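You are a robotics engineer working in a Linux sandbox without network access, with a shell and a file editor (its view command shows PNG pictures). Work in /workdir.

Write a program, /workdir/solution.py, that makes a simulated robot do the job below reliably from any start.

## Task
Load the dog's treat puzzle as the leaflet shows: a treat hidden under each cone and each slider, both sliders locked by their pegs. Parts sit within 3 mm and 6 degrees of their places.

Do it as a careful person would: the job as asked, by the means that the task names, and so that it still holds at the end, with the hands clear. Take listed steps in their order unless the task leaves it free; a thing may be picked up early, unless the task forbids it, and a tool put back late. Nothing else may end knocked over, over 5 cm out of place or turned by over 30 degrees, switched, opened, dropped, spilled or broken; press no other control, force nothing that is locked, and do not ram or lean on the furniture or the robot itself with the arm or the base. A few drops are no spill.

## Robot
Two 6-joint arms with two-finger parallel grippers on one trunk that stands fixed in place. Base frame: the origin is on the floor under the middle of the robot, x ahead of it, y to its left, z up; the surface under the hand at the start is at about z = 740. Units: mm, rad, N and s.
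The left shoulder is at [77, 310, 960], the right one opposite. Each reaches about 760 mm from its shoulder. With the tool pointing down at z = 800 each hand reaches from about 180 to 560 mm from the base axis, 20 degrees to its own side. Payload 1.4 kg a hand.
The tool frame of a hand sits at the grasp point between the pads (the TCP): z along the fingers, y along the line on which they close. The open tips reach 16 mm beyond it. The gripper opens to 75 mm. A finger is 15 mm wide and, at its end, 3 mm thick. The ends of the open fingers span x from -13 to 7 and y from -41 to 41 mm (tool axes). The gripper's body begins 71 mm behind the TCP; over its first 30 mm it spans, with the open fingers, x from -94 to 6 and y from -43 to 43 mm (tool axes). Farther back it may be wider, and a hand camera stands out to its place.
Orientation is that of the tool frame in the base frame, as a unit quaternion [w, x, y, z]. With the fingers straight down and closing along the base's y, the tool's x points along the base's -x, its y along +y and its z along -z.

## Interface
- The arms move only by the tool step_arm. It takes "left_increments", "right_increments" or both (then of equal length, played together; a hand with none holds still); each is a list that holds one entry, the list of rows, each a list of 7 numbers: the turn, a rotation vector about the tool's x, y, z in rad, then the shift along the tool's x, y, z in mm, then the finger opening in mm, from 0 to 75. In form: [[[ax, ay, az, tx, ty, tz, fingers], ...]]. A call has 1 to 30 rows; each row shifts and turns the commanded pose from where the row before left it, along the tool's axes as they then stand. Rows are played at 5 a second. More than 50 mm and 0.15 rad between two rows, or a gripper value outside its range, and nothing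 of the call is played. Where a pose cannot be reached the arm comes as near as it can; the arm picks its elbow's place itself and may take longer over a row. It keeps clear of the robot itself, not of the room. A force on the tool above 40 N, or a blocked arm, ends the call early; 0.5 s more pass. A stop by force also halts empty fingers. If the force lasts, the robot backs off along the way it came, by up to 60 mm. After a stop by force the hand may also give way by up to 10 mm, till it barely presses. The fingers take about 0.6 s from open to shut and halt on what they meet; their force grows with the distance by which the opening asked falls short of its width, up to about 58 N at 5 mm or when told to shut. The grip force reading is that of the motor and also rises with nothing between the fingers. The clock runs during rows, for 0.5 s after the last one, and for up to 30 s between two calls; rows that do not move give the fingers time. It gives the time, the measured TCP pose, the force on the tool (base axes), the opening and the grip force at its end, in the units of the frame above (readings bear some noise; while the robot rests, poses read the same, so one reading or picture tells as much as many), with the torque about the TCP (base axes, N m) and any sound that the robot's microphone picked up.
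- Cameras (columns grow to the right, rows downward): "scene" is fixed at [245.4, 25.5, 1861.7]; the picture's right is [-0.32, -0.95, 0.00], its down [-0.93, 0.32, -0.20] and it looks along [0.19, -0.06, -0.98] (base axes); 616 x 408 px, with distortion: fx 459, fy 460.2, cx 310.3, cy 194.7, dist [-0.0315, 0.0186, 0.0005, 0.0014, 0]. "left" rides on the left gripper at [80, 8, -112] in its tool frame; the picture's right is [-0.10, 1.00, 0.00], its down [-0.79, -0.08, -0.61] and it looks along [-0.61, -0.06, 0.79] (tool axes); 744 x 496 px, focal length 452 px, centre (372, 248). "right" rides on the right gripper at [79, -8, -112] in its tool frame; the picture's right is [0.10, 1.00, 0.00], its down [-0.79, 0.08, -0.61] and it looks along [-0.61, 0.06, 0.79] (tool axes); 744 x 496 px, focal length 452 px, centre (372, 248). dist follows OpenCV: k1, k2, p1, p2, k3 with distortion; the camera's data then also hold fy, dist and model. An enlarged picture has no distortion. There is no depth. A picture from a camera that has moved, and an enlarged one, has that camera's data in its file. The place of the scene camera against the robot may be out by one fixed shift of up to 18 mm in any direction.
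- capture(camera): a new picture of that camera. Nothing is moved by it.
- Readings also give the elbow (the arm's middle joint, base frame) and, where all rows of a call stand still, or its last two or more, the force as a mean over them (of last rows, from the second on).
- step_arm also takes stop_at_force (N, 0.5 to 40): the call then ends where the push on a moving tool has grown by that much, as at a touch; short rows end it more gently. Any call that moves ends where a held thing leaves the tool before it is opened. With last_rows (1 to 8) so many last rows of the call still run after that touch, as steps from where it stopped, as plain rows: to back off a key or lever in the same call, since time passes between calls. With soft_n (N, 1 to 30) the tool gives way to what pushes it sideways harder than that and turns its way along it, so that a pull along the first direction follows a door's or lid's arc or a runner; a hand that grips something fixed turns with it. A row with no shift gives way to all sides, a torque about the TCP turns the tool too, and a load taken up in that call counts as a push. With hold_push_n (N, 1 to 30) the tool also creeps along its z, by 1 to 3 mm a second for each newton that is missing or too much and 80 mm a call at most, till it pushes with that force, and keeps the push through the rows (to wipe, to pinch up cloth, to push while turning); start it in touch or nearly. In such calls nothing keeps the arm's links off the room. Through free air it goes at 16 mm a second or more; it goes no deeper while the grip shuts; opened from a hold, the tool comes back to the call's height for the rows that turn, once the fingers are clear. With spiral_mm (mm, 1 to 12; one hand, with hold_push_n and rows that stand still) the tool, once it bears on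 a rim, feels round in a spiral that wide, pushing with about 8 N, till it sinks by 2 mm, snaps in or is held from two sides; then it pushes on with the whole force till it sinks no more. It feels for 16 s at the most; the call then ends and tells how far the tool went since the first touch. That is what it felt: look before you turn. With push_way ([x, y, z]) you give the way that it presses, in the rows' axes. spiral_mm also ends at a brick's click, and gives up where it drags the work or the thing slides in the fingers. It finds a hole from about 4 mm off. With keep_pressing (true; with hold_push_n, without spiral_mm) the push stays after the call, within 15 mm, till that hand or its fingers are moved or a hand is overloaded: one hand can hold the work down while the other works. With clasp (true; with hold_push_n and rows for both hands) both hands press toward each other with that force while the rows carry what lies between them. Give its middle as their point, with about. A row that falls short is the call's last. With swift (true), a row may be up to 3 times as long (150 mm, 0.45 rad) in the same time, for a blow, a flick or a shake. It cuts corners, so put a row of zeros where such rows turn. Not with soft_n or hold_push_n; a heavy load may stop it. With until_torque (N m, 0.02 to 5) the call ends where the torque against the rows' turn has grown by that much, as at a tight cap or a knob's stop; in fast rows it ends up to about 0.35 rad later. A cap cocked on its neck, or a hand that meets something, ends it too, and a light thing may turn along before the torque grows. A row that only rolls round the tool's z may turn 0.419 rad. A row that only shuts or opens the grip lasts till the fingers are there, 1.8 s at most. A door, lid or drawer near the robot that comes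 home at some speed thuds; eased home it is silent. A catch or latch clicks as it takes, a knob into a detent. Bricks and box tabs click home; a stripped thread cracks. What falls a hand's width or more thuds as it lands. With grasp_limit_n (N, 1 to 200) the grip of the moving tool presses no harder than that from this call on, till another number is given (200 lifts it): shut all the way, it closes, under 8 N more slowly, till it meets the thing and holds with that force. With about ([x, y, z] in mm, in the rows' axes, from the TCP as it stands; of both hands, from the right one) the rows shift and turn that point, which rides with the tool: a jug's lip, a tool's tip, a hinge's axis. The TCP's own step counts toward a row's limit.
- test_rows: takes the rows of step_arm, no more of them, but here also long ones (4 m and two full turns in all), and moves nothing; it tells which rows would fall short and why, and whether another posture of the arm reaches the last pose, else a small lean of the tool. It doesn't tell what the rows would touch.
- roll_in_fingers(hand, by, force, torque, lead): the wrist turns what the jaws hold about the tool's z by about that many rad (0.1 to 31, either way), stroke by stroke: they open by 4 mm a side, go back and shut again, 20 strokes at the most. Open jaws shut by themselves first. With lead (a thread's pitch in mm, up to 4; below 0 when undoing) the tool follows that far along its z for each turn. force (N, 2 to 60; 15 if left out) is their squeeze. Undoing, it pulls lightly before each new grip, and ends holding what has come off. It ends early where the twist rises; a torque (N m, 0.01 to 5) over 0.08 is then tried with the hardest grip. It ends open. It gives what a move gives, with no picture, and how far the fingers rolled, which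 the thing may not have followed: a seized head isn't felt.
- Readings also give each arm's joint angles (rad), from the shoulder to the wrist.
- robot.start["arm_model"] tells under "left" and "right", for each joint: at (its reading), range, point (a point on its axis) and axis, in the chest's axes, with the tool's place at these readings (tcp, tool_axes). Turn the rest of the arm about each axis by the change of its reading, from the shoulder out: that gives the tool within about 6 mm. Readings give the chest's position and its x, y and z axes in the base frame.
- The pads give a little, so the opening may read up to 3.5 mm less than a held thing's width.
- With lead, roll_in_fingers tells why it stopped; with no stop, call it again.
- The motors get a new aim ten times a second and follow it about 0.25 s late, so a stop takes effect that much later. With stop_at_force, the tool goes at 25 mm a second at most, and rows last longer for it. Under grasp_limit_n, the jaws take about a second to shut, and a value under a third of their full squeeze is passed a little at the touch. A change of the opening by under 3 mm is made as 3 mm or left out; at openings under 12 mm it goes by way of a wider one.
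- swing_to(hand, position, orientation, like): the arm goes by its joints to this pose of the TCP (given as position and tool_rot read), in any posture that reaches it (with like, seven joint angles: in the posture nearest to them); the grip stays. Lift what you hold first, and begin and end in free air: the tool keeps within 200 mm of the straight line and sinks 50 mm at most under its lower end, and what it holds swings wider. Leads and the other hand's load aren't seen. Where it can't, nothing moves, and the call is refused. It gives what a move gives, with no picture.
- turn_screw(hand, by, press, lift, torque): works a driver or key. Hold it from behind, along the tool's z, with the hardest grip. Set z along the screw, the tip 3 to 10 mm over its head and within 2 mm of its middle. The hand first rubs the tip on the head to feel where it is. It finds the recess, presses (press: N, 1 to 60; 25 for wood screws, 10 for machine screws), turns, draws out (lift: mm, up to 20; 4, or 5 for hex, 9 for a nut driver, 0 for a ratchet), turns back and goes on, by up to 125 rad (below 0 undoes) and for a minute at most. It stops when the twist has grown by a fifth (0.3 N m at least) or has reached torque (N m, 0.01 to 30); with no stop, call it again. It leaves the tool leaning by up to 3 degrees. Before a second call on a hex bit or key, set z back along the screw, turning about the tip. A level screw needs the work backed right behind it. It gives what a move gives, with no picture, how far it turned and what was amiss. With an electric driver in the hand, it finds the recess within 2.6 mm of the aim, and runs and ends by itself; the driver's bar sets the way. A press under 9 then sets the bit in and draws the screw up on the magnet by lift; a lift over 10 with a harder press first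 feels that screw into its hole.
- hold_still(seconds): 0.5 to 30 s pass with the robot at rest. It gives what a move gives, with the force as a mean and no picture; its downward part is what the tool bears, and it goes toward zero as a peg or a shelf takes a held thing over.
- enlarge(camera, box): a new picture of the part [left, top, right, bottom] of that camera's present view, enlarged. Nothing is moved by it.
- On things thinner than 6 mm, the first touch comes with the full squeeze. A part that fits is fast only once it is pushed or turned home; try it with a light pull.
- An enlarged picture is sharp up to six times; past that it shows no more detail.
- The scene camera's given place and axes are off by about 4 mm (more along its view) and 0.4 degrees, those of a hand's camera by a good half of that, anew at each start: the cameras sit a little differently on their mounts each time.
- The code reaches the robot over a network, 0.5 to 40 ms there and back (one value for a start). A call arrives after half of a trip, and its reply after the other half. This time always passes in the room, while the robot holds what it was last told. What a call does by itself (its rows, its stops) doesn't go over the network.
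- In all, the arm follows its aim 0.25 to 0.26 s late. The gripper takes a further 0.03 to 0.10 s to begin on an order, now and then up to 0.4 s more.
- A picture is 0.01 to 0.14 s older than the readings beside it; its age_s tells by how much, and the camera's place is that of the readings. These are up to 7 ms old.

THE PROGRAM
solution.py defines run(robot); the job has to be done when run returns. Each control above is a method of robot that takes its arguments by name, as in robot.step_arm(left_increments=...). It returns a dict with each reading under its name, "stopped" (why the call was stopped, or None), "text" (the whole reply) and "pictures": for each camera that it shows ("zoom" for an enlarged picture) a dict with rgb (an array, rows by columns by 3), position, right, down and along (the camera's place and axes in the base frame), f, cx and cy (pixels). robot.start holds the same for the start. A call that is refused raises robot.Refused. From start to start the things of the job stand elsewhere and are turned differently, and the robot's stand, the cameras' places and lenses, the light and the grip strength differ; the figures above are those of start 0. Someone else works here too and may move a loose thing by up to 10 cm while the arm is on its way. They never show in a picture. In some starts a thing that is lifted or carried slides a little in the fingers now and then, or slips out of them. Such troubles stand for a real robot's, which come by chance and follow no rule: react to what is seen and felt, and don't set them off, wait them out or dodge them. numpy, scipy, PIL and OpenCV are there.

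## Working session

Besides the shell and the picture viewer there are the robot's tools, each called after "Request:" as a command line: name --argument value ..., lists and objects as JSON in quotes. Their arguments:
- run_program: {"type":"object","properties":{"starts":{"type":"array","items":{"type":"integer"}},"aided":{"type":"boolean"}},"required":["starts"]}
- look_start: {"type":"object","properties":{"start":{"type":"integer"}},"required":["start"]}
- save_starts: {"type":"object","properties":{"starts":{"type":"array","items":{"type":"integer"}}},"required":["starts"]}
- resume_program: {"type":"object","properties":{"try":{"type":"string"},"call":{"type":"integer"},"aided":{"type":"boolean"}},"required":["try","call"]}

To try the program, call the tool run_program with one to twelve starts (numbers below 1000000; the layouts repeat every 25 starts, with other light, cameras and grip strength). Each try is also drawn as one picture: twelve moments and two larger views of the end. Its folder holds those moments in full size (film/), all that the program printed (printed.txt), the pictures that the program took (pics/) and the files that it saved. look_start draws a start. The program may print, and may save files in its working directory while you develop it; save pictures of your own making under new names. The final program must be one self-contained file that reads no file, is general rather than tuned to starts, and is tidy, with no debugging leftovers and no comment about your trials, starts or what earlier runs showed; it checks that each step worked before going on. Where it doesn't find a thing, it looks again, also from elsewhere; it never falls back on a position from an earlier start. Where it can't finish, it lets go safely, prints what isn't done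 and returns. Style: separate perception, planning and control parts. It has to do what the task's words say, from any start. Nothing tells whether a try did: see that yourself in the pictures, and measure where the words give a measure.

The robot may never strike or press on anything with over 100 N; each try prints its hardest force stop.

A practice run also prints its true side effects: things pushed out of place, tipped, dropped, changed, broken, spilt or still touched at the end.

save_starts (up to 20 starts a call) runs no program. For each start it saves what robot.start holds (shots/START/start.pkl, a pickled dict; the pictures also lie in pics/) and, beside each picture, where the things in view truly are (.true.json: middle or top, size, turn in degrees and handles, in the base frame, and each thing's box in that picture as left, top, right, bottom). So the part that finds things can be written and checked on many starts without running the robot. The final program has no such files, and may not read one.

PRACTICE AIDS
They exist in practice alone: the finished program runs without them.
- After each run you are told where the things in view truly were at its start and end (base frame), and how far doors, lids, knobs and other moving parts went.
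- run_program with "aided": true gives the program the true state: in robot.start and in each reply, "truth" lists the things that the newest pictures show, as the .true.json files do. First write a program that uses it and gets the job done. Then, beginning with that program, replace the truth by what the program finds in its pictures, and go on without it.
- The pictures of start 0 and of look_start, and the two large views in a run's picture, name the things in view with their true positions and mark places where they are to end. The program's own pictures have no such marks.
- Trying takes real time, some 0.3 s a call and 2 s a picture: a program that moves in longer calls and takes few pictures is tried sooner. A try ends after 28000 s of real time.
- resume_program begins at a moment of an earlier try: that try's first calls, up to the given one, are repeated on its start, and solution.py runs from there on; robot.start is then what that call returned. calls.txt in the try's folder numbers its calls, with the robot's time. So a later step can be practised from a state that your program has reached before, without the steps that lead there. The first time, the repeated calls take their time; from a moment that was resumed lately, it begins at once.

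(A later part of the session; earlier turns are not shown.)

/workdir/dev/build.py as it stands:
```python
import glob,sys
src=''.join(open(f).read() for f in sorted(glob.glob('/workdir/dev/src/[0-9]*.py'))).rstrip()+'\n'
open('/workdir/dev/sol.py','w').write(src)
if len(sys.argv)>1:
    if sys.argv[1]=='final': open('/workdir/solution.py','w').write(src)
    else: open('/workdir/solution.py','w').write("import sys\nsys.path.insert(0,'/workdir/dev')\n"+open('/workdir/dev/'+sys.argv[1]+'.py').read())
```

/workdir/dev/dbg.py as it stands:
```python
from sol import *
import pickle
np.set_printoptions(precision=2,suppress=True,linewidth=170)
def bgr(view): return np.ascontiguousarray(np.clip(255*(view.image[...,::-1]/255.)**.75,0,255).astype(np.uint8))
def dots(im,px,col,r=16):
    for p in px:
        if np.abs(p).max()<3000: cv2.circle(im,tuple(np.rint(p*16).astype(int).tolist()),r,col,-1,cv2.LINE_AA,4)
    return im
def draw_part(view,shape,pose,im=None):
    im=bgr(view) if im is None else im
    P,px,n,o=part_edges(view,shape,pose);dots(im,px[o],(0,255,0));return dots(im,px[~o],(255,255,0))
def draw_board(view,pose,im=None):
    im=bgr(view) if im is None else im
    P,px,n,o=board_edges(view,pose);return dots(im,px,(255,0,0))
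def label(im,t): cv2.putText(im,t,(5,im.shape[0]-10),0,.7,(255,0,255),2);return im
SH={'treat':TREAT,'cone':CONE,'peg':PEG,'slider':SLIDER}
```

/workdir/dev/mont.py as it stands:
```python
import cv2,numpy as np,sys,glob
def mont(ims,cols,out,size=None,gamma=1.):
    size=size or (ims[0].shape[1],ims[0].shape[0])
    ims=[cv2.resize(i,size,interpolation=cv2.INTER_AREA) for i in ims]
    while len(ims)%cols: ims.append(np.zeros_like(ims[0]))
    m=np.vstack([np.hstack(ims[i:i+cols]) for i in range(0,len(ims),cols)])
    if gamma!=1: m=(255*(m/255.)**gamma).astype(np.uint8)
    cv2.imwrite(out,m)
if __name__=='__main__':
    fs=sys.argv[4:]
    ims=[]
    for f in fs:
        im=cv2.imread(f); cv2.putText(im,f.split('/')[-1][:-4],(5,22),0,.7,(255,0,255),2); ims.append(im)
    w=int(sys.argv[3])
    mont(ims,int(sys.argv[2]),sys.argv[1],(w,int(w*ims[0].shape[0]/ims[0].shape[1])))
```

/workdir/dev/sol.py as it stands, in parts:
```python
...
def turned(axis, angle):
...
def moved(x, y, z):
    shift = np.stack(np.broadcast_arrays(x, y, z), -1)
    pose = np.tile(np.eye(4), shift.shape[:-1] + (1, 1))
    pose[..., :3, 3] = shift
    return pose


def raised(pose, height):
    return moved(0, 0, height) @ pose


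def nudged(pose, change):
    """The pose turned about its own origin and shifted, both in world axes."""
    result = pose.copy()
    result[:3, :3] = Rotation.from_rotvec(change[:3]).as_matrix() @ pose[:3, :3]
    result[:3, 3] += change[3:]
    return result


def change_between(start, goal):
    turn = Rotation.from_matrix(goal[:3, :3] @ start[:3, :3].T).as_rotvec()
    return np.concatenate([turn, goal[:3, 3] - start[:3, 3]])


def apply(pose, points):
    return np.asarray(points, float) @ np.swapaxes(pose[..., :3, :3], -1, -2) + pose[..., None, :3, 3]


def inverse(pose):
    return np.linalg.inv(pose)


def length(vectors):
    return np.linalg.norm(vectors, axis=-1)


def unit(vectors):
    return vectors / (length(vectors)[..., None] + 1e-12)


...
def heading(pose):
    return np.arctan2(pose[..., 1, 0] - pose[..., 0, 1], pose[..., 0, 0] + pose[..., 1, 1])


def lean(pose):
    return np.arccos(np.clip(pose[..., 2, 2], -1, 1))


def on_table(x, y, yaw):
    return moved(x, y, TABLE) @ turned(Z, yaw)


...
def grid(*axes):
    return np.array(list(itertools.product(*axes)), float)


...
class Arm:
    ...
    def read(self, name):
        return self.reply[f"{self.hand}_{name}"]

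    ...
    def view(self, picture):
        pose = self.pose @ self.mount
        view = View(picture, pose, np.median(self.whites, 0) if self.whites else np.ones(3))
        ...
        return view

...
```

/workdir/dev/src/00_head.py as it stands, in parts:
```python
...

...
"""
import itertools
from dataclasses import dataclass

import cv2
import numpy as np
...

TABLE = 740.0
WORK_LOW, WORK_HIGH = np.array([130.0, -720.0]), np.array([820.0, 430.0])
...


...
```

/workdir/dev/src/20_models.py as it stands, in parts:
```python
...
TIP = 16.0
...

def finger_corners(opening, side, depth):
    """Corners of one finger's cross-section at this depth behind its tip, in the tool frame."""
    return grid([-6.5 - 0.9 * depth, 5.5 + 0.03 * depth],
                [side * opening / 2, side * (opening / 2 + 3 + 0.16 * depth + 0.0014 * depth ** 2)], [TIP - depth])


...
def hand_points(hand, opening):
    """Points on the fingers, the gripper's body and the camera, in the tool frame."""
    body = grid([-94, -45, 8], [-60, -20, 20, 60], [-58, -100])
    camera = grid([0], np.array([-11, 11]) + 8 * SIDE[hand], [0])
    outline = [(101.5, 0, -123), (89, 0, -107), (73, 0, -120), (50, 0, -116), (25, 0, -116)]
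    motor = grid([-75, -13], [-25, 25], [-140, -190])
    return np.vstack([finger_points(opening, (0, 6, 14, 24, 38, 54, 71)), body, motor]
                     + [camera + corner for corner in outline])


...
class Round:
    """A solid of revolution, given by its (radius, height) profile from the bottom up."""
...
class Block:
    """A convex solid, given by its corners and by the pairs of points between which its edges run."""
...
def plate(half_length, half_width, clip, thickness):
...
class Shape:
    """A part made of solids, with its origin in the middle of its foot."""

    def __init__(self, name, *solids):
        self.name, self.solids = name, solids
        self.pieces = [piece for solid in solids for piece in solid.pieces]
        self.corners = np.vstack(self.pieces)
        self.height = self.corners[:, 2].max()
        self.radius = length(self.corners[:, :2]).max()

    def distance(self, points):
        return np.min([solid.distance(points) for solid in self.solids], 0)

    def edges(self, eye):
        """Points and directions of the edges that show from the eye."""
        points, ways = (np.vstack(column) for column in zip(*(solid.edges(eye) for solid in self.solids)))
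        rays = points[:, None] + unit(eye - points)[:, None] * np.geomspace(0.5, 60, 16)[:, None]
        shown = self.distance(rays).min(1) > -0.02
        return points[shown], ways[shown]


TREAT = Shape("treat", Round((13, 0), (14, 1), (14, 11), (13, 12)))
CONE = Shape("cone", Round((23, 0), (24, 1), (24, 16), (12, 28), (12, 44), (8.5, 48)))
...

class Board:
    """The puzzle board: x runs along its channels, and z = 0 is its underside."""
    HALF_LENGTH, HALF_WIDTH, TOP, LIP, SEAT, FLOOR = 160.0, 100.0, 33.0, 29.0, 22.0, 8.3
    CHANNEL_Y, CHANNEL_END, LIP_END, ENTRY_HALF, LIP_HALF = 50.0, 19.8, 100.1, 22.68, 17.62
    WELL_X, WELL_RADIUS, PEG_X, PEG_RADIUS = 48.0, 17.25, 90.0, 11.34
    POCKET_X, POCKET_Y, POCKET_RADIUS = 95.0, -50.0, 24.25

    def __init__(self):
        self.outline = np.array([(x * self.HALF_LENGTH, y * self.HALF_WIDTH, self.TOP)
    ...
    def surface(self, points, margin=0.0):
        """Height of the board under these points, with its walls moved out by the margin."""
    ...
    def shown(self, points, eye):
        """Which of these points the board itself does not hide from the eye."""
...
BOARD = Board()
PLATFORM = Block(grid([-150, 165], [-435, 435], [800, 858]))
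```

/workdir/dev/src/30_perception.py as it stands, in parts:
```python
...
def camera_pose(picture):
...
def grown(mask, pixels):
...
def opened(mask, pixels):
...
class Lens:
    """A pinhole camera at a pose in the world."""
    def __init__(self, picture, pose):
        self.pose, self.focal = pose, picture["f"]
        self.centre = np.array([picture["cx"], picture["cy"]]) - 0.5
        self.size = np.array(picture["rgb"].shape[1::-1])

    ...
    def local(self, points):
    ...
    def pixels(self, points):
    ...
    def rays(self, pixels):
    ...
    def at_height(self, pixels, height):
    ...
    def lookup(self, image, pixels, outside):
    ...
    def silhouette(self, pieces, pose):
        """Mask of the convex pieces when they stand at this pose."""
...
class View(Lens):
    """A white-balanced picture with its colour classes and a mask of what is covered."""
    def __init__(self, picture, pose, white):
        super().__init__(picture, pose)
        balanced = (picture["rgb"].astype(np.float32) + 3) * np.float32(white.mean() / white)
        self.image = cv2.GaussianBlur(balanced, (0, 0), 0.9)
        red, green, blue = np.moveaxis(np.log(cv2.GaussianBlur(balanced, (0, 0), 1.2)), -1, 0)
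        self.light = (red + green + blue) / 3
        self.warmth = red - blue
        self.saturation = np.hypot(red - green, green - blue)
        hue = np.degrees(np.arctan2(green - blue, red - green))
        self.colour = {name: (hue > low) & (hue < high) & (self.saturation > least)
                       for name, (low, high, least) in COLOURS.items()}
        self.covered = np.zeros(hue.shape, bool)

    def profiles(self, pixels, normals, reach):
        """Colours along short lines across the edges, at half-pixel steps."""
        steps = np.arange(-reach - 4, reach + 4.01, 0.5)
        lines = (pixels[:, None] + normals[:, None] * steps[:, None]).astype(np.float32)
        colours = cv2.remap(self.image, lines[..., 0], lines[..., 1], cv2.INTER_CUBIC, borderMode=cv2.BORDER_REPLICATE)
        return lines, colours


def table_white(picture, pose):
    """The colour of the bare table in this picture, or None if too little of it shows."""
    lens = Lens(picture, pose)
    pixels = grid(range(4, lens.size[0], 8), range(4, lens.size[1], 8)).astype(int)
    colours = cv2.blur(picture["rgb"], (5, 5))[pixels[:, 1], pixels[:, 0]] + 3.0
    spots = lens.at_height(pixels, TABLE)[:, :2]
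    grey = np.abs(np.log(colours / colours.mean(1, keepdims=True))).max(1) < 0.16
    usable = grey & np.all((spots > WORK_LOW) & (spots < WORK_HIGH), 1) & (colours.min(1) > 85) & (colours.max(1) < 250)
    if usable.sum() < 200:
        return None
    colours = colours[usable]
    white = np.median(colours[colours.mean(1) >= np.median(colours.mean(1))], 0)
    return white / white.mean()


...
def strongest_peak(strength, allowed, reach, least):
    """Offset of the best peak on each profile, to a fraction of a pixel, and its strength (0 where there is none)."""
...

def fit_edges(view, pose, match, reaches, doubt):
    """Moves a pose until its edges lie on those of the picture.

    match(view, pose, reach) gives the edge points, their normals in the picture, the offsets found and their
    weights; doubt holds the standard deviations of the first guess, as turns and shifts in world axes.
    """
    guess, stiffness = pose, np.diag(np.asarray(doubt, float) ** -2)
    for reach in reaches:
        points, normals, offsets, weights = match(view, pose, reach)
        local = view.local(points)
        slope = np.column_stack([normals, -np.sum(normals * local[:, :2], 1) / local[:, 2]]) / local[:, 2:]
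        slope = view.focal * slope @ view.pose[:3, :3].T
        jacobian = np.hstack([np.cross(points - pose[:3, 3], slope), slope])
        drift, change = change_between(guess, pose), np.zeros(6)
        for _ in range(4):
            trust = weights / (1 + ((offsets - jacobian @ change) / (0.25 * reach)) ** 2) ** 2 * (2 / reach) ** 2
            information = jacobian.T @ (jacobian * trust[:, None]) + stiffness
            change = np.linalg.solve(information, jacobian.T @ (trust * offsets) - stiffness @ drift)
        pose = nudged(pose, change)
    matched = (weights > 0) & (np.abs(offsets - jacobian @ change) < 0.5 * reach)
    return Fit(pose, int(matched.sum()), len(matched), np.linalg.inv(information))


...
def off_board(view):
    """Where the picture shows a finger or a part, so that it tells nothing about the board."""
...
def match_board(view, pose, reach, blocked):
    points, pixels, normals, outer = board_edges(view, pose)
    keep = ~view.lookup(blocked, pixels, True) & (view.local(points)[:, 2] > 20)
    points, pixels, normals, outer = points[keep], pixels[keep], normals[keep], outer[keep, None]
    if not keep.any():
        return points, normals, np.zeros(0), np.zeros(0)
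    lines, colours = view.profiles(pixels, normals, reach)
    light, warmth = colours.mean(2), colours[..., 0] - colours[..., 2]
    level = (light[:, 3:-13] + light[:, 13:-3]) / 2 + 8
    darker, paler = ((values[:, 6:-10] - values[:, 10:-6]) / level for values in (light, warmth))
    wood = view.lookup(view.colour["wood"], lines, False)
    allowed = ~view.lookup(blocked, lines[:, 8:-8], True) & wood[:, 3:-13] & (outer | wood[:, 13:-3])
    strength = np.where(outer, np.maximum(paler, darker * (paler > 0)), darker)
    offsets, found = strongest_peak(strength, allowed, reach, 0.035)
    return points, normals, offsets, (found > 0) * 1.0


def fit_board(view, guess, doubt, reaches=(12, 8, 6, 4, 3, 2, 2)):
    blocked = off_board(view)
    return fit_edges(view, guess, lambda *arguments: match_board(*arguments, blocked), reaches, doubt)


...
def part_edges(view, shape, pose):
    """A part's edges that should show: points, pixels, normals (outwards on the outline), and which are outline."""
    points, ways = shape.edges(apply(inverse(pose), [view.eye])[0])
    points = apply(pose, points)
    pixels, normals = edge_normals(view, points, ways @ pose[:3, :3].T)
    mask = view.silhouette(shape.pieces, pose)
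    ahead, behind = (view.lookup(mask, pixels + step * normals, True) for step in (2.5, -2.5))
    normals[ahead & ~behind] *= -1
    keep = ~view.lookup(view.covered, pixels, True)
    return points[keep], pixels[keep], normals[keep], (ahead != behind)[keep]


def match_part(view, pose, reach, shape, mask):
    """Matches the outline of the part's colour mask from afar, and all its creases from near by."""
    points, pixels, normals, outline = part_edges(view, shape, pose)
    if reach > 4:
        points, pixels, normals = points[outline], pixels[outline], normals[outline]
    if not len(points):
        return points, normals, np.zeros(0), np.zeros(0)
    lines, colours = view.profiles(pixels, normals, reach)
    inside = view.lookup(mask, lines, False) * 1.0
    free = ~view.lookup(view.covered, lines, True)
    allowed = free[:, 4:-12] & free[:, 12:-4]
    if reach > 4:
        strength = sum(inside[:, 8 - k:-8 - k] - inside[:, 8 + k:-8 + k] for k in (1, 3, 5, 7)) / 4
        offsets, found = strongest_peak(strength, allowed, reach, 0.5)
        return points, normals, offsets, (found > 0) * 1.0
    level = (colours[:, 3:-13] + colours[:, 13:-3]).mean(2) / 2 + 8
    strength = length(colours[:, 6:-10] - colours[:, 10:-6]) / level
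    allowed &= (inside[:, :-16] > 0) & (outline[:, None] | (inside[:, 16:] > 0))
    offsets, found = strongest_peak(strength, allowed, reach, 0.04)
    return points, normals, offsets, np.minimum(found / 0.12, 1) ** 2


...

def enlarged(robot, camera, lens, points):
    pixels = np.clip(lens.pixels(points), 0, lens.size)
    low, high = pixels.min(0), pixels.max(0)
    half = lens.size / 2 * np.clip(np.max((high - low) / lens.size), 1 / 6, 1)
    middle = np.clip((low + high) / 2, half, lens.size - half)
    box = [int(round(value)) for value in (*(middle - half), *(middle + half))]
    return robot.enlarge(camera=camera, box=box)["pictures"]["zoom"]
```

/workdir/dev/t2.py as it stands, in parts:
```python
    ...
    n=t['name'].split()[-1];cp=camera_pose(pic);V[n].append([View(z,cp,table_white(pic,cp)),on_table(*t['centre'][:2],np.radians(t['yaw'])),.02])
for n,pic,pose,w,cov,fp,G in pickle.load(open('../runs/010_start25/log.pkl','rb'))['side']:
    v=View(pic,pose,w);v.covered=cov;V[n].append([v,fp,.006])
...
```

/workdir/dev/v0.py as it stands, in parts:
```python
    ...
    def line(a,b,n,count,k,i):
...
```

View /tmp/m.png

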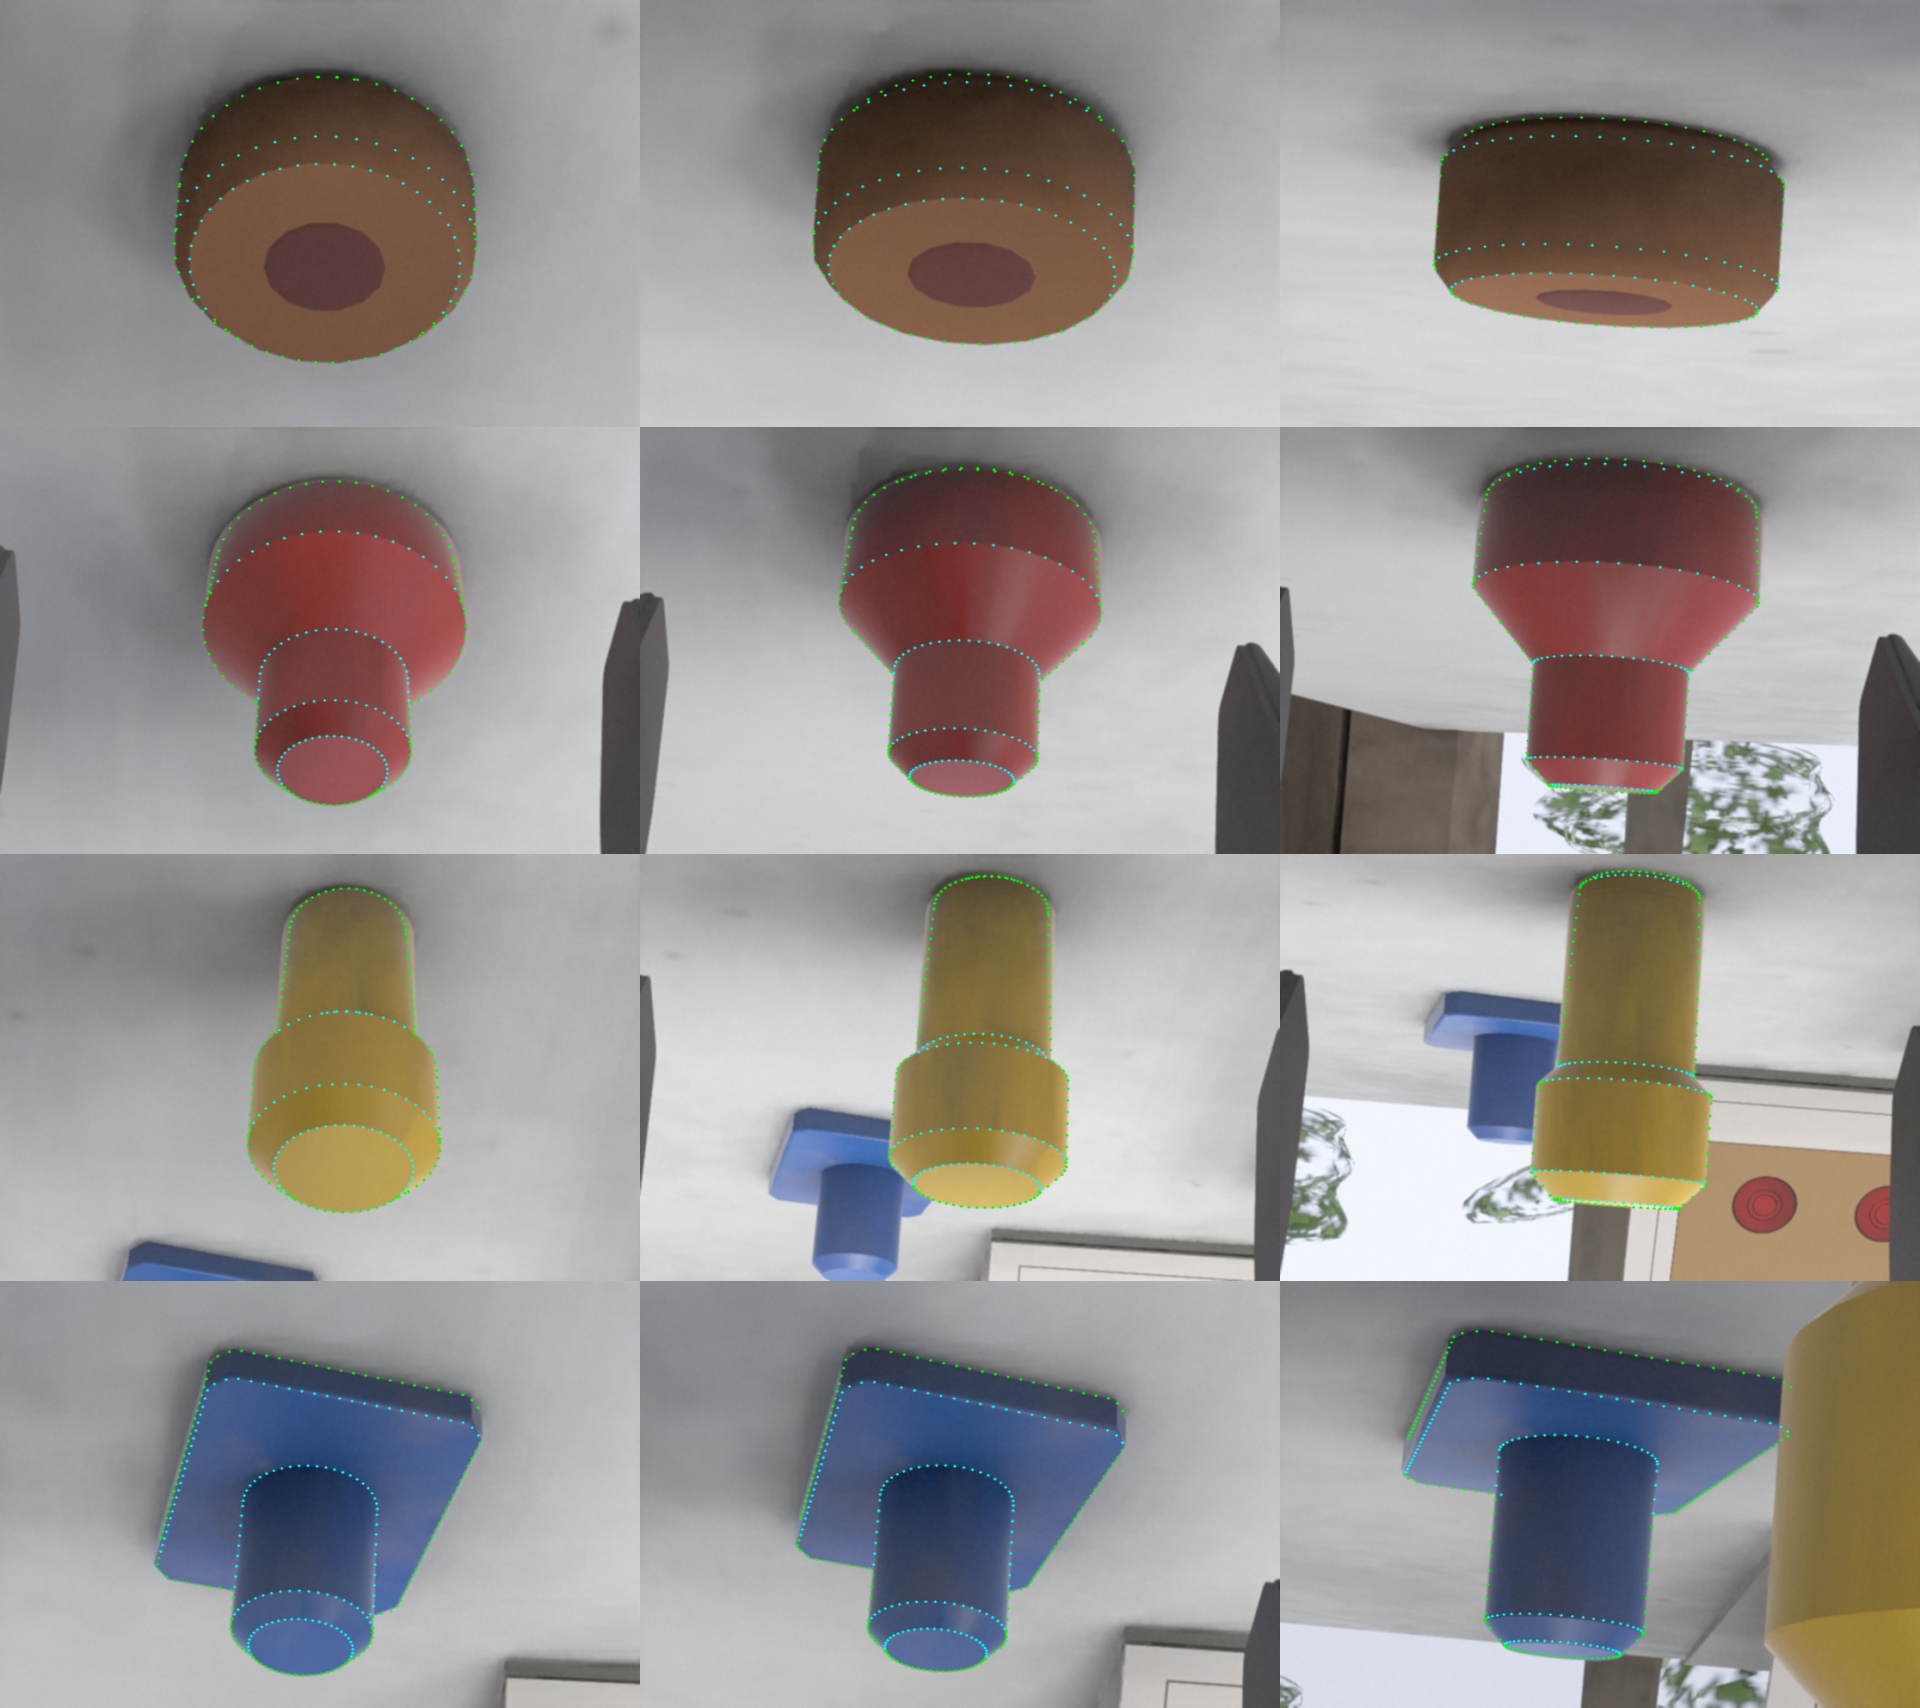

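```bash
cd /workdir/dev; python3 - <<'E'
from dbg import *
from mont import mont
L=pickle.load(open('../runs/010_start25/log.pkl','rb'))
for t in L['tiles']: print(t['rgb'].shape,t['f'],t['cx'],t['cy'],t['rgb'].mean((0,1)))
ims=[]
def rect(pic,c,yaw):
    G=on_table(*c,np.radians(yaw+90))@moved(-96.5,0,0)@turned(Y,np.radians(26.8))
    u,v=np.meshgrid(np.arange(230,-230,-.5),np.arange(320,-20,-.5));P=apply(G,np.stack([0*u,u,v],-1).reshape(-1,3))
    px=Lens(pic,camera_pose(pic)).pixels(P).reshape(*u.shape,2).astype(np.float32)
    im=cv2.remap(np.ascontiguousarray(pic['rgb'][...,::-1]),px[...,0],px[...,1],cv2.INTER_CUBIC)
    for y in range(-200,201,50): cv2.line(im,((230-y)*2,0),((230-y)*2,680),(255,0,255),1);cv2.putText(im,str(y),((230-y)*2,672),0,.5,(255,0,0),1)
    for z in range(0,301,50): cv2.line(im,(0,(320-z)*2),(920,(320-z)*2),(255,0,255),1);cv2.putText(im,str(z),(0,(320-z)*2),0,.5,(255,0,0),1)
    return im
ims.append(rect(L['tiles'][0],(824,-30),-86))
import glob,json
p=json.load(open('../runs/005_start2/pics/004_scene.json'));p['rgb']=cv2.imread('../runs/005_start2/pics/004_scene.png')[...,::-1]
ims.append(rect(p,(805,-7),-94))
mont(ims,2,'/tmp/m.png')
E
grep -h -o "leaflet[^;]*" ../runs/*/printed.txt ../runs/*/calls.txt | head; python3 - <<'E'
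import pickle
L=pickle.load(open('/workdir/runs/010_start25/log.pkl','rb'))
print([t['name'] for t in L['truth']])
E
```

```text
(411, 616, 3) 444.4 311.2 196.2 [155.68 149.56 142.23]
(411, 616, 3) 842.7 590.2 370.8 [157.08 153.66 148.56]
(411, 616, 3) 847.8 34.7 371.1 [167.78 158.9  139.87]
(411, 616, 3) 843.2 590.2 5.0 [117.52 110.94 110.15]
(411, 616, 3) 848.2 34.9 4.6 [184.65 176.22 171.59]
leaflet', 'centre': [824.0, -30.0, 873.0], 'size': [420.0, 193.0, 265.0], 'yaw': -86.0, 'tilt': 0, 'foot_top_z': [740.0, 1005.0]}], 'pictures': {}}
['puzzle board', 'round dog treat', 'round dog treat', 'round dog treat', 'round dog treat', 'round dog treat', 'puzzle cone', 'puzzle cone', 'puzzle cone', 'puzzle slider', 'locking peg', 'puzzle slider', 'locking peg']
```

View /tmp/m.png

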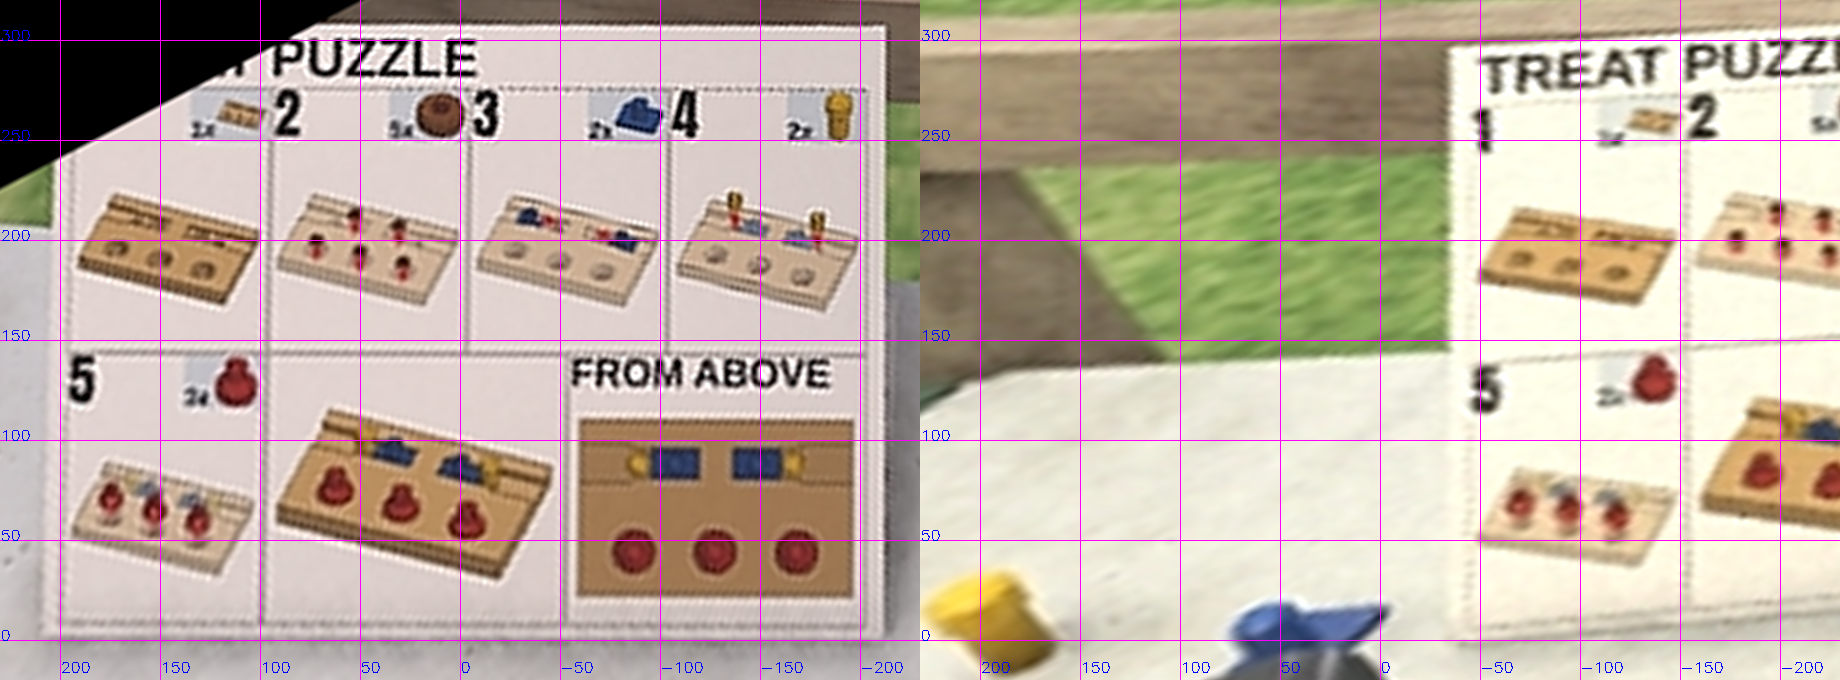

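```bash
cd /workdir/dev/src
python3 - <<'E'
s=open('20_models.py').read()
a=s.index('TREAT = Shape');b=s.index('class Board')
s=s[:a]+'''TREAT = Shape("treat", 28, 4.0, Round((12.4, 0), (13.9, 2), (13.9, 10), (12.4, 12)))
SLIDER = Shape("slider", 22, 14.5, plate(27.9, 21.7, 3, 6), Round((11, 6), (11, 30), (8, 33)))
PEG = Shape("peg", 28, 32.0, Round((9, 0), (11, 2), (11, 30), (13.95, 33), (13.95, 47), (10, 51)))
CONE = Shape("cone", 26, 29.5, Round((22, 0), (23.9, 2), (23.9, 16), (13, 28), (13, 44), (9, 48)))
SHAPES = (TREAT, SLIDER, PEG, CONE)


@dataclass(eq=False)
class Thing:
    shape: Shape
    pose: np.ndarray


'''+s[b:]
s=s.replace('''    """A part made of solids, with its origin in the middle of its foot."""

    def __init__(self, name, *solids):
        self.name, self.solids = name, solids
''','''    """A part made of solids, with its origin in the middle of its foot.

    It is gripped where it is `width` wide, with the fingertips no lower than `tip_height` above its foot.
    """

    def __init__(self, name, width, tip_height, *solids):
        self.name, self.width, self.tip_height, self.solids = name, width, tip_height, solids
''')
s=s.replace('''PLATFORM = Block(grid([-150, 165], [-435, 435], [800, 858]))
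''','''PLATFORM = Block(grid([-150, 165], [-435, 435], [800, 858]))
LEAFLET = Block([(x, y, z) for x, z in ((-2, 0), (136, 272), (195, 0)) for y in (-212, 212)])
LEAFLET_MARKS = {"cone": [(-87, 42), (-127, 42), (-167, 42), (63, 74), (30, 65), (-3, 57), (112, 124)],
                 "slider": [(-107, 85), (-148, 85)], "wood": [(-107, 60), (-147, 60), (-70, 30), (-185, 30)]}
LEAFLET_LEAN = np.radians(26.8)


@dataclass(eq=False)
class Slot:
    """A part's place on the board: where it is lowered past the rim, and where it ends."""
    name: str
    shape: Shape
    entry: np.ndarray
    home: np.ndarray
    rim: float


def puzzle_slots():
    def drop_in(name, shape, x, y, floor, rim):
        return Slot(name, shape, moved(x, y, floor), moved(x, y, floor), rim)

    b, slots = BOARD, []
    for s in (-1, 1):
        name = f"slider {(3 + s) // 2}"
        slots += [drop_in(f"treat under {name}", TREAT, s * b.WELL_X, b.CHANNEL_Y, b.FLOOR, b.TOP),
                  Slot(name, SLIDER, moved(s * 134, b.CHANNEL_Y, b.SEAT), moved(s * 48.2, b.CHANNEL_Y, b.SEAT), b.TOP),
                  drop_in(f"peg behind {name}", PEG, s * b.PEG_X, b.CHANNEL_Y, b.FLOOR, b.SEAT)]
    for s in (-1, 0, 1):
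        name = f"cone {s + 2}"
        slots += [drop_in(f"treat under {name}", TREAT, s * b.POCKET_X, b.POCKET_Y, b.FLOOR, b.TOP),
                  drop_in(name, CONE, s * b.POCKET_X, b.POCKET_Y, b.SEAT, b.TOP)]
    return slots


SLOTS = puzzle_slots()
''')
s=s.replace('''def finger_corners(opening, side, depth):
    """Corners of one finger's cross-section at this depth behind its tip, in the tool frame."""
    return grid([-6.5 - 0.9 * depth, 5.5 + 0.03 * depth],
                [side * opening / 2, side * (opening / 2 + 3 + 0.16 * depth + 0.0014 * depth ** 2)], [TIP - depth])
''','''def finger_corners(opening, side, depth):
    """Corners of one finger's cross-section at this depth behind its tip, in the tool frame."""
    thickness = np.interp(depth, (0, 16, 71), (3, 5, 22))
    return grid([-6.5 - 0.9 * depth, 5.5 + 0.03 * depth], side * (opening / 2 + np.array([0, thickness])), [TIP - depth])
''')
s=s.replace("(0, 6, 14, 24, 38, 54, 71)","(0, 7, 16, 27, 40, 55, 71)")
open('20_models.py','w').write(s)

s=open('30_perception.py').read()
s=s.replace('''        self.covered = np.zeros(hue.shape, bool)
''','''        self.covered = np.zeros(hue.shape, bool)
        self.board = None
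''')
s=s.replace('''    keep = ~view.lookup(view.covered, pixels, True)
    return points[keep], pixels[keep], normals[keep], (ahead != behind)[keep]
''','''    keep = ~view.lookup(view.covered, pixels, True) & view.shows(points)
    return points[keep], pixels[keep], normals[keep], (ahead != behind)[keep]
''')
s=s.replace('''    def profiles(self, pixels''','''    def shows(self, points):
        """Which of these points are not hidden by the board, if its pose in this view is known."""
        if self.board is None:
            return np.ones(len(points), bool)
        to_board = inverse(self.board)
        return BOARD.shown(apply(to_board, points), apply(to_board, [self.eye])[0])

    def profiles(self, pixels''')
a=s.index('def match_part');b=s.index('def enlarged')
s=s[:a]+'''def match_outline(view, pose, reach, shape, mask):
    points, pixels, normals, outline = part_edges(view, shape, pose)
    points, pixels, normals = points[outline], pixels[outline], normals[outline]
    lines, _ = view.profiles(pixels, normals, reach)
    inside, free = view.lookup(mask, lines, False) * 1.0, ~view.lookup(view.covered, lines, True)
    strength = sum(inside[:, 8 - k:-8 - k] - inside[:, 8 + k:-8 + k] for k in (1, 3, 5, 7)) / 4
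    offsets, found = strongest_peak(strength, free[:, :-16] & free[:, 16:], reach, 0.5)
    return points, normals, offsets, (found > 0) * 1.0


def match_creases(view, pose, reach, shape, mask):
    points, pixels, normals, outline = part_edges(view, shape, pose)
    lines, colours = view.profiles(pixels, normals, reach)
    inside, free = view.lookup(mask, lines, False), ~view.lookup(view.covered, lines, True)
    level = (colours[:, 3:-13] + colours[:, 13:-3]).mean(2) / 2 + 8
    strength = length(colours[:, 6:-10] - colours[:, 10:-6]) / level
    allowed = free[:, 4:-12] & free[:, 12:-4] & inside[:, :-16] & (outline[:, None] | inside[:, 16:])
    offsets, found = strongest_peak(strength, allowed, reach, 0.04)
    return points, normals, offsets, np.minimum(found / 0.12, 1) ** 2


def part_mask(view, shape):
    mask = view.colour[shape.name]
    if shape is TREAT:
        top = opened(mask, 1)
        mask = mask | (view.colour["cone"] & (view.saturation < 0.7) & grown(top, int(view.focal / 25)))
    return opened(mask, 1) & ~view.covered


def fit_part(view, shape, guess, doubt):
    """Fits a part by its outline, then by its creases; its glossy walls fade, so the outline reads too small."""
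    mask = part_mask(view, shape)
    scale = view.focal / view.local(guess[:3, 3])[2]
    reaches = [round(max(scale * mm, 5)) for mm in (8, 5, 3, 1.5, 1)]
    rough = fit_edges(view, guess, partial(match_outline, shape=shape, mask=mask), reaches, doubt).pose
    nearer = np.concatenate([np.zeros(3), unit(view.eye - rough[:3, 3])])
    starts = [guess] + [nudged(rough, nearer * mm) for mm in (0, 2, 4.5)]
    fits = [fit_edges(view, guess, partial(match_creases, shape=shape, mask=mask), (6, 4, 3, 2.5, 2), doubt, start)
            for start in starts]
    return max(fits, key=lambda fit: fit.matched)


def coverage(view, shape, pose):
    """How much of what should show of a part has its colour; None if too little of it should show."""
    inner = apply(pose, shape.corners * (0.7, 0.7, 0.9))
    pixels = view.pixels(inner[view.shows(inner)])
    pixels = pixels[~view.lookup(view.covered, pixels, True)]
    return view.lookup(part_mask(view, shape), pixels, False).mean() if len(pixels) > 12 else None


def fingertip_shift(view, tool, opening):
    """How far the camera sits from its given place, in the tool frame; None if the tips do not stand out."""
    tips = apply(tool, [(5.5, side * opening / 2, TIP) for side in (1, -1)])
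    pixels, reach = view.pixels(tips), view.focal / 22
    across = unit(pixels[0] - pixels[1])
    rows, columns = np.mgrid[:view.size[1], :view.size[0]]
    found = []
    for pixel, side in zip(pixels, (1, -1)):
        near = np.hypot(columns - pixel[0], rows - pixel[1]) < reach
        dark, bright = np.percentile(view.light[near], (4, 70))
        finger = opened(view.light < np.log((np.exp(dark) + np.exp(bright)) / 2), 1) & near
        if bright - dark < 0.45 or not 0.02 < finger.sum() / near.sum() < 0.55:
            return None
        spots = np.column_stack([columns[finger], rows[finger]])
        found.append(spots[np.argsort(spots @ (np.array([across[1], -across[0]]) * np.sign(across[0])
                                               - 0.7 * side * across))[-3:]].mean(0))
    squares = [np.eye(3) - np.outer(ray, ray) for ray in unit(view.rays(found))]
    eye = np.linalg.solve(sum(squares), sum(square @ tip for square, tip in zip(squares, tips)))
    miss = max(length(square @ (tip - eye)) for square, tip in zip(squares, tips))
    return (eye - view.eye) @ tool[:3, :3] if miss < 0.8 and length(eye - view.eye) < 9 else None


'''+s[b:]
s=s.replace('''def fit_edges(view, pose, match, reaches, doubt):''','''def fit_edges(view, guess, match, reaches, doubt, start=None):''')
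s=s.replace('''    guess, stiffness = pose, np.diag(np.asarray(doubt, float) ** -2)''','''    pose, stiffness = guess if start is None else start, np.diag(np.asarray(doubt, float) ** -2)''')
s=s.replace("weights; doubt holds the standard deviations of the first guess,","weights; doubt holds the standard deviations of the guess,")
s=s.replace('''    blocked = off_board(view)
    return fit_edges(view, guess, lambda *arguments: match_board(*arguments, blocked), reaches, doubt)''','''    return fit_edges(view, guess, partial(match_board, blocked=off_board(view)), reaches, doubt)''')
s=s.replace('''    if not keep.any():
        return points, normals, np.zeros(0), np.zeros(0)
''','')
s=s.replace('''        colours = cv2.remap(self.image''','''        if not len(lines):
            return lines, np.zeros(lines.shape[:2] + (3,))
        colours = cv2.remap(self.image''')
s=s.replace("        self.pose, self.focal = pose, picture[\"f\"]","        self.pose, self.focal = pose, float(picture[\"f\"])")
open('30_perception.py','w').write(s)
s=open('00_head.py').read()
s=s.replace("import itertools\nfrom dataclasses import dataclass\n","import copy\nimport itertools\nfrom dataclasses import dataclass\nfrom functools import partial\n")
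open('00_head.py','w').write(s)
E
cat > 32_scene.py <<'E'
# ---------------------------------------------------------------- perception: finding things

def in_work_area(points):
    return np.all((points[..., :2] > WORK_LOW) & (points[..., :2] < WORK_HIGH), -1)


def mosaic(tiles):
    """Joins enlarged pictures of one camera into a single picture."""
    focal = max(tile["f"] for tile in tiles)
    spans = np.array([(np.array([(0, 0), tile["rgb"].shape[1::-1]]) - (tile["cx"], tile["cy"])) * focal / tile["f"]
                      for tile in tiles])
    low, high = spans[:, 0].min(0), spans[:, 1].max(0)
    canvas = np.zeros((*np.ceil(high - low).astype(int)[::-1], 3), np.uint8)
    for tile, span in zip(tiles, spans):
        scale = focal / tile["f"]
        shift = span[0] - low + (scale - 1) / 2
        cv2.warpAffine(tile["rgb"], np.array([[scale, 0, shift[0]], [0, scale, shift[1]]]), canvas.shape[1::-1],
                       canvas, cv2.INTER_LINEAR, cv2.BORDER_TRANSPARENT)
    return dict(tiles[0], rgb=canvas, f=focal, cx=-low[0], cy=-low[1])


def find_leaflet(view):
    """Pose of the middle of the leaflet's front edge, from the coloured marks printed on it."""
    x, y, yaw = grid(np.arange(540, 860, 5), np.arange(-400, 250, 5), np.radians(np.arange(-21, 22, 3))).T
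    poses = on_table(x, y, yaw)
    hits = sum(view.lookup(view.colour[name], view.pixels(apply(
        poses @ turned(Y, LEAFLET_LEAN), [(0, *mark) for mark in marks])), False).sum(1)
        for name, marks in LEAFLET_MARKS.items())
    best = hits == hits.max()
    return on_table(*(np.median(values[best]) for values in (x, y, yaw))) if hits.max() >= 9 else None


def blobs(mask, least):
    count, labels, stats, _ = cv2.connectedComponentsWithStats(mask.astype(np.uint8))
    return [labels == index for index in range(1, count) if stats[index, cv2.CC_STAT_AREA] >= least]


def best_silhouette(view, pieces, blob, rests):
    """Of these resting poses, the one that covers a blob best when slid over it, and the share of it that is hit."""
    rows, columns = np.nonzero(blob)
    centre, middle = np.array([columns.mean(), rows.mean()]), np.vstack(pieces).mean(0, keepdims=True)
    window = copy.copy(view)
    corners = apply(rests[0], np.vstack(pieces))
    spot = view.at_height(centre, corners[:, 2].mean())
    half = int(1.3 * length(corners - corners.mean(0)).max() * view.focal / max(view.local(spot)[2], 80)) + 2
    window.centre, window.size = view.centre - centre + half, np.array([2 * half + 1] * 2)
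    low, high = np.array([columns.min(), rows.min()]), np.array([columns.max(), rows.max()])
    worth = np.pad(np.where(blob, 1, np.where(view.covered, 0, -1)).astype(np.float32), half)
    worth = worth[low[1]:high[1] + 2 * half + 1, low[0]:high[0] + 2 * half + 1]
    results = []
    for rest in rests:
        anchor = apply(rest, middle)[0]
        template = window.silhouette(pieces, moved(*view.at_height(centre, anchor[2]) - anchor) @ rest)
        _, score, _, place = cv2.minMaxLoc(cv2.matchTemplate(worth, template.astype(np.float32), cv2.TM_CCORR))
        score *= 1 if lean(rest) < 0.1 else 0.9
        results.append((score, moved(*view.at_height(low + place, anchor[2]) - anchor) @ rest))
    pose = max(results, key=lambda result: result[0])[1]
    outline = view.silhouette(pieces, pose)
    return pose, (outline & blob).sum() / max((outline & ~view.covered).sum(), 0.5 * outline.sum(), 1)


def find_board(view, doubt):
    """The board's fit anywhere in the work area, or None."""
    pixels = np.stack(np.meshgrid(*map(np.arange, view.size)), -1)
    wood = opened(view.colour["wood"] & ~view.covered & in_work_area(view.at_height(pixels, TABLE)), 2)
    fits = []
    for blob in sorted(blobs(wood, 3000), key=np.sum)[-2:]:
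        pose, share = best_silhouette(view, BOARD.block.pieces, blob, on_table(0, 0, np.radians(np.arange(0, 180, 3))))
        if share > 0.35:
            fits += [fit_board(view, pose @ turned(Z, flip), doubt) for flip in (0, np.pi)]
    best = max(fits, key=lambda fit: fit.matched, default=None)
    return best if best and best.matched > 200 and best.share > 0.45 else None


def resting_poses(shape, height):
    """The ways in which a part can rest on a level surface at this height."""
    upright = turned(Z, np.radians(np.arange(0, 180, 6)) if shape is SLIDER else [0.0])
    return list(raised(upright, height))


def find_things(view, shape, board):
    """All parts of a shape that show in the work area."""
    things, mask = [], part_mask(view, shape)
    bare = (view.saturation < 0.2) & (view.light > np.percentile(view.light, 90) - 0.9)
    queue = blobs(mask, 40)
    while queue:
        blob = queue.pop()
        centre = np.argwhere(blob).mean(0)[::-1]
        spot = view.at_height(centre, TABLE + shape.height / 2)
        size = 2 * shape.radius * shape.height * (view.focal / view.local(spot)[2]) ** 2
        if not in_work_area(spot) or not 0.3 * size < blob.sum() < 8 * size:
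            continue
        over = view.at_height(centre, TABLE + BOARD.TOP + shape.height / 2)
        height = TABLE if board is None else TABLE + BOARD.TOP * (BOARD.surface(apply(inverse(board), [over]))[0] > 0)
        pose, share = best_silhouette(view, shape.pieces, blob, resting_poses(shape, height))
        outline = grown(view.silhouette(shape.pieces, pose), 2)
        ring = grown(outline, 4) & ~outline & ~view.covered
        if share > 0.62 and ring.any() and (bare | view.colour["wood"])[ring].mean() > 0.4:
            things.append(Thing(shape, pose))
            queue += blobs(blob & ~outline, 40)
    return things


class SceneCamera:
    """The fixed camera, whose frame (set to the table's height) serves as the world frame."""

    def __init__(self, robot):
        self.robot, self.picture = robot, robot.start["pictures"]["scene"]
        self.pose = camera_pose(self.picture)
        white = table_white(self.picture, self.pose)
        self.white = np.ones(3) if white is None else white

    def look(self):
        """A view of the work area, put together from four enlarged pictures."""
        lens = Lens(self.picture, self.pose)
        corners = np.clip(lens.pixels(grid(*zip(WORK_LOW, WORK_HIGH), [TABLE, TABLE + 100])), 0, lens.size)
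        low, high = corners.min(0), corners.max(0)
        size = lens.size * (np.max((high - low) / lens.size) / 2 + 0.025)
        origins = grid(*zip(np.clip(low, 0, lens.size - size), np.clip(high - size, 0, lens.size - size)))
        tiles = [self.robot.enlarge(camera="scene", box=[int(value) for value in (*origin, *(origin + size))])
                 for origin in origins]
        return View(mosaic([tile["pictures"]["zoom"] for tile in tiles]), self.pose, self.white)

    def look_closely(self, points):
        return View(enlarged(self.robot, "scene", Lens(self.picture, self.pose), points), self.pose, self.white)


E
sed -i 's/np.all((spots > WORK_LOW) & (spots < WORK_HIGH), 1)/in_work_area(spots)/' 30_perception.py
cd ..; python3 build.py; cat > t3.py <<'E'
from dbg import *
from mont import mont
import json,time
ims=[]
def test(pic,truth,name):
    cp=camera_pose(pic);v=View(pic,cp,table_white(pic,cp));t0=time.time()
    lf=find_leaflet(v);im=bgr(v)
    if lf is not None:
        v.covered=v.silhouette(LEAFLET.pieces,lf);im[v.covered]//=2
    t1=time.time();f=find_board(v,[.005,.005,.1,15,15,12]);t2=time.time()
    tb=[t for t in truth if 'board' in t['name']];s=f'{name} leaf {None if lf is None else (lf[:2,3],np.degrees(heading(lf)).round())}'
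    if f and tb:
        s+=f' board {f.matched}/{f.expected} {change_between(on_table(*tb[0]["centre"][:2],np.radians(tb[0]["yaw"])),f.pose)*[57,57,57,1,1,1]}';draw_board(v,f.pose,im)
    print(s,round(t1-t0,1),round(t2-t1,1));o=[]
    for n,sh in SH.items():
        T=[t for t in truth if n in t['name']];F=find_things(v,sh,f and f.pose)
        o.append(f'{n} {len(F)}/{len(T)} '+' '.join('%.0f'%min([length(x.pose[:2,3]-t['centre'][:2]) for t in T]+[999]) for x in F))
        for x in F: draw_part(v,sh,x.pose,im)
    print('   ',' | '.join(o),round(time.time()-t2,1));ims.append(im)
L=pickle.load(open('../runs/010_start25/log.pkl','rb'));test(mosaic(L['tiles'][1:]),L['truth'],'m')
for st in range(12):
    p=dict(pickle.load(open(f'../shots/{st}/start.pkl','rb'))['pictures']['scene'])
    K=np.array([[p['f'],0,p['cx']],[0,p['fy'],p['cy']],[0,0,1]]);p.update(f=p['f']*1.9,cx=p['cx']*1.9,cy=p['cy']*1.9)
    m=cv2.initUndistortRectifyMap(K,np.array(p['dist']),None,np.array([[p['f'],0,p['cx']],[0,p['f'],p['cy']],[0,0,1]]),(1170,775),cv2.CV_32FC1)
    p['rgb']=cv2.remap(p['rgb'],*m,cv2.INTER_CUBIC)
    test(p,json.load(open(f'../shots/{st}/pics/000_scene.true.json'))['things'],st)
mont(ims[:12],3,'/tmp/m.png',size=(640,424))
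E
python3 t3.py
```

```text
m leaf (array([730., -35.]), np.float64(3.0)) board 675/703 [-0.09 -0.06 -0.01 -1.35 -2.67 -2.7 ] 0.3 0.7
    treat 5/5 2 2 3 3 4 | cone 3/3 3 2 2 | peg 2/2 2 2 | slider 2/2 3 4 0.3
0 leaf (array([730., -20.]), np.float64(3.0)) board 667/701 [ 0.06 -0.01  0.3  -0.17 14.   -6.13] 0.3 0.7
    treat 5/5 13 14 14 16 16 | cone 3/3 14 14 16 | peg 2/2 15 14 | slider 2/2 16 19 0.3
1 leaf (array([685.,   0.]), np.float64(6.0)) 0.3 0.5
    treat 4/5 9 10 9 13 | cone 3/3 8 9 11 | peg 2/2 8 10 | slider 2/2 6 9 0.3
2 leaf (array([ 712.5, -245. ]), np.float64(3.0)) board 584/625 [ -0.11   0.12  -0.68  -5.4    9.39 -14.46] 0.2 1.2
    treat 3/5 9 15 13 | cone 3/3 14 64 21 | peg 2/2 16 19 | slider 2/2 18 22 0.3
3 leaf (array([750. ,  -2.5]), np.float64(0.0)) board 644/701 [ -0.06   0.1    0.38  -7.71   0.42 -12.87] 0.3 0.5
    treat 3/4 10 10 9 | cone 3/3 10 12 13 | peg 1/2 13 | slider 2/2 13 13 0.3
4 leaf (array([730., -85.]), np.float64(-3.0)) board 634/699 [ 0.1  -0.02  0.21 -2.2  11.36 -2.34] 0.2 0.6
    treat 5/5 10 10 12 13 12 | cone 3/3 13 13 14 | peg 2/2 13 10 | slider 2/2 13 14 0.3
5 leaf (array([ 650. , -167.5]), np.float64(-3.0)) board 493/701 [ 0.02  0.06 -0.31  3.03 -2.78 -9.37] 0.2 0.7
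    treat 4/5 3 4 4 2 | cone 3/3 3 4 2 | peg 2/2 1 4 | slider 1/2 3 0.3
6 leaf (array([ 735. , -167.5]), np.float64(2.0)) 0.2 0.5
    treat 5/5 13 13 11 12 11 | cone 3/3 11 10 11 | peg 2/2 10 12 | slider 2/2 11 10 0.3
7 leaf (array([ 710., -170.]), np.float64(0.0)) board 452/699 [  0.03   0.07  -0.09  -1.48  -4.63 -10.12] 0.3 0.6
    treat 4/5 5 5 7 7 | cone 2/3 7 9 | peg 2/2 5 6 | slider 2/2 5 2 0.3
8 leaf (array([680., -95.]), np.float64(3.0)) board 456/697 [-0.09 -0.12 -0.44 -4.26  0.58 -8.92] 0.2 0.8
    treat 5/5 6 8 3 1 2 | cone 3/3 9 4 5 | peg 2/2 7 3 | slider 2/2 9 7 0.3
9 leaf (array([715.,   5.]), np.float64(-3.0)) 0.3 0.8
    treat 5/5 9 8 7 7 7 | cone 3/3 6 7 8 | peg 2/2 8 7 | slider 2/2 6 7 0.3
10 leaf (array([775. , -37.5]), np.float64(0.0)) board 670/697 [-0.03 -0.24  0.42 -1.61 11.64  0.37] 0.3 1.4
    treat 5/5 10 10 10 11 13 | cone 3/3 11 11 12 | peg 2/2 10 15 | slider 2/2 13 13 0.3
11 leaf (array([ 725., -140.]), np.float64(3.0)) board 429/705 [ 0.08  0.06 -0.18  1.09  8.02 -3.17] 0.3 0.6
    treat 4/5 9 9 10 9 | cone 3/3 9 8 7 | peg 2/2 10 9 | slider 2/2 8 10 0.3
```

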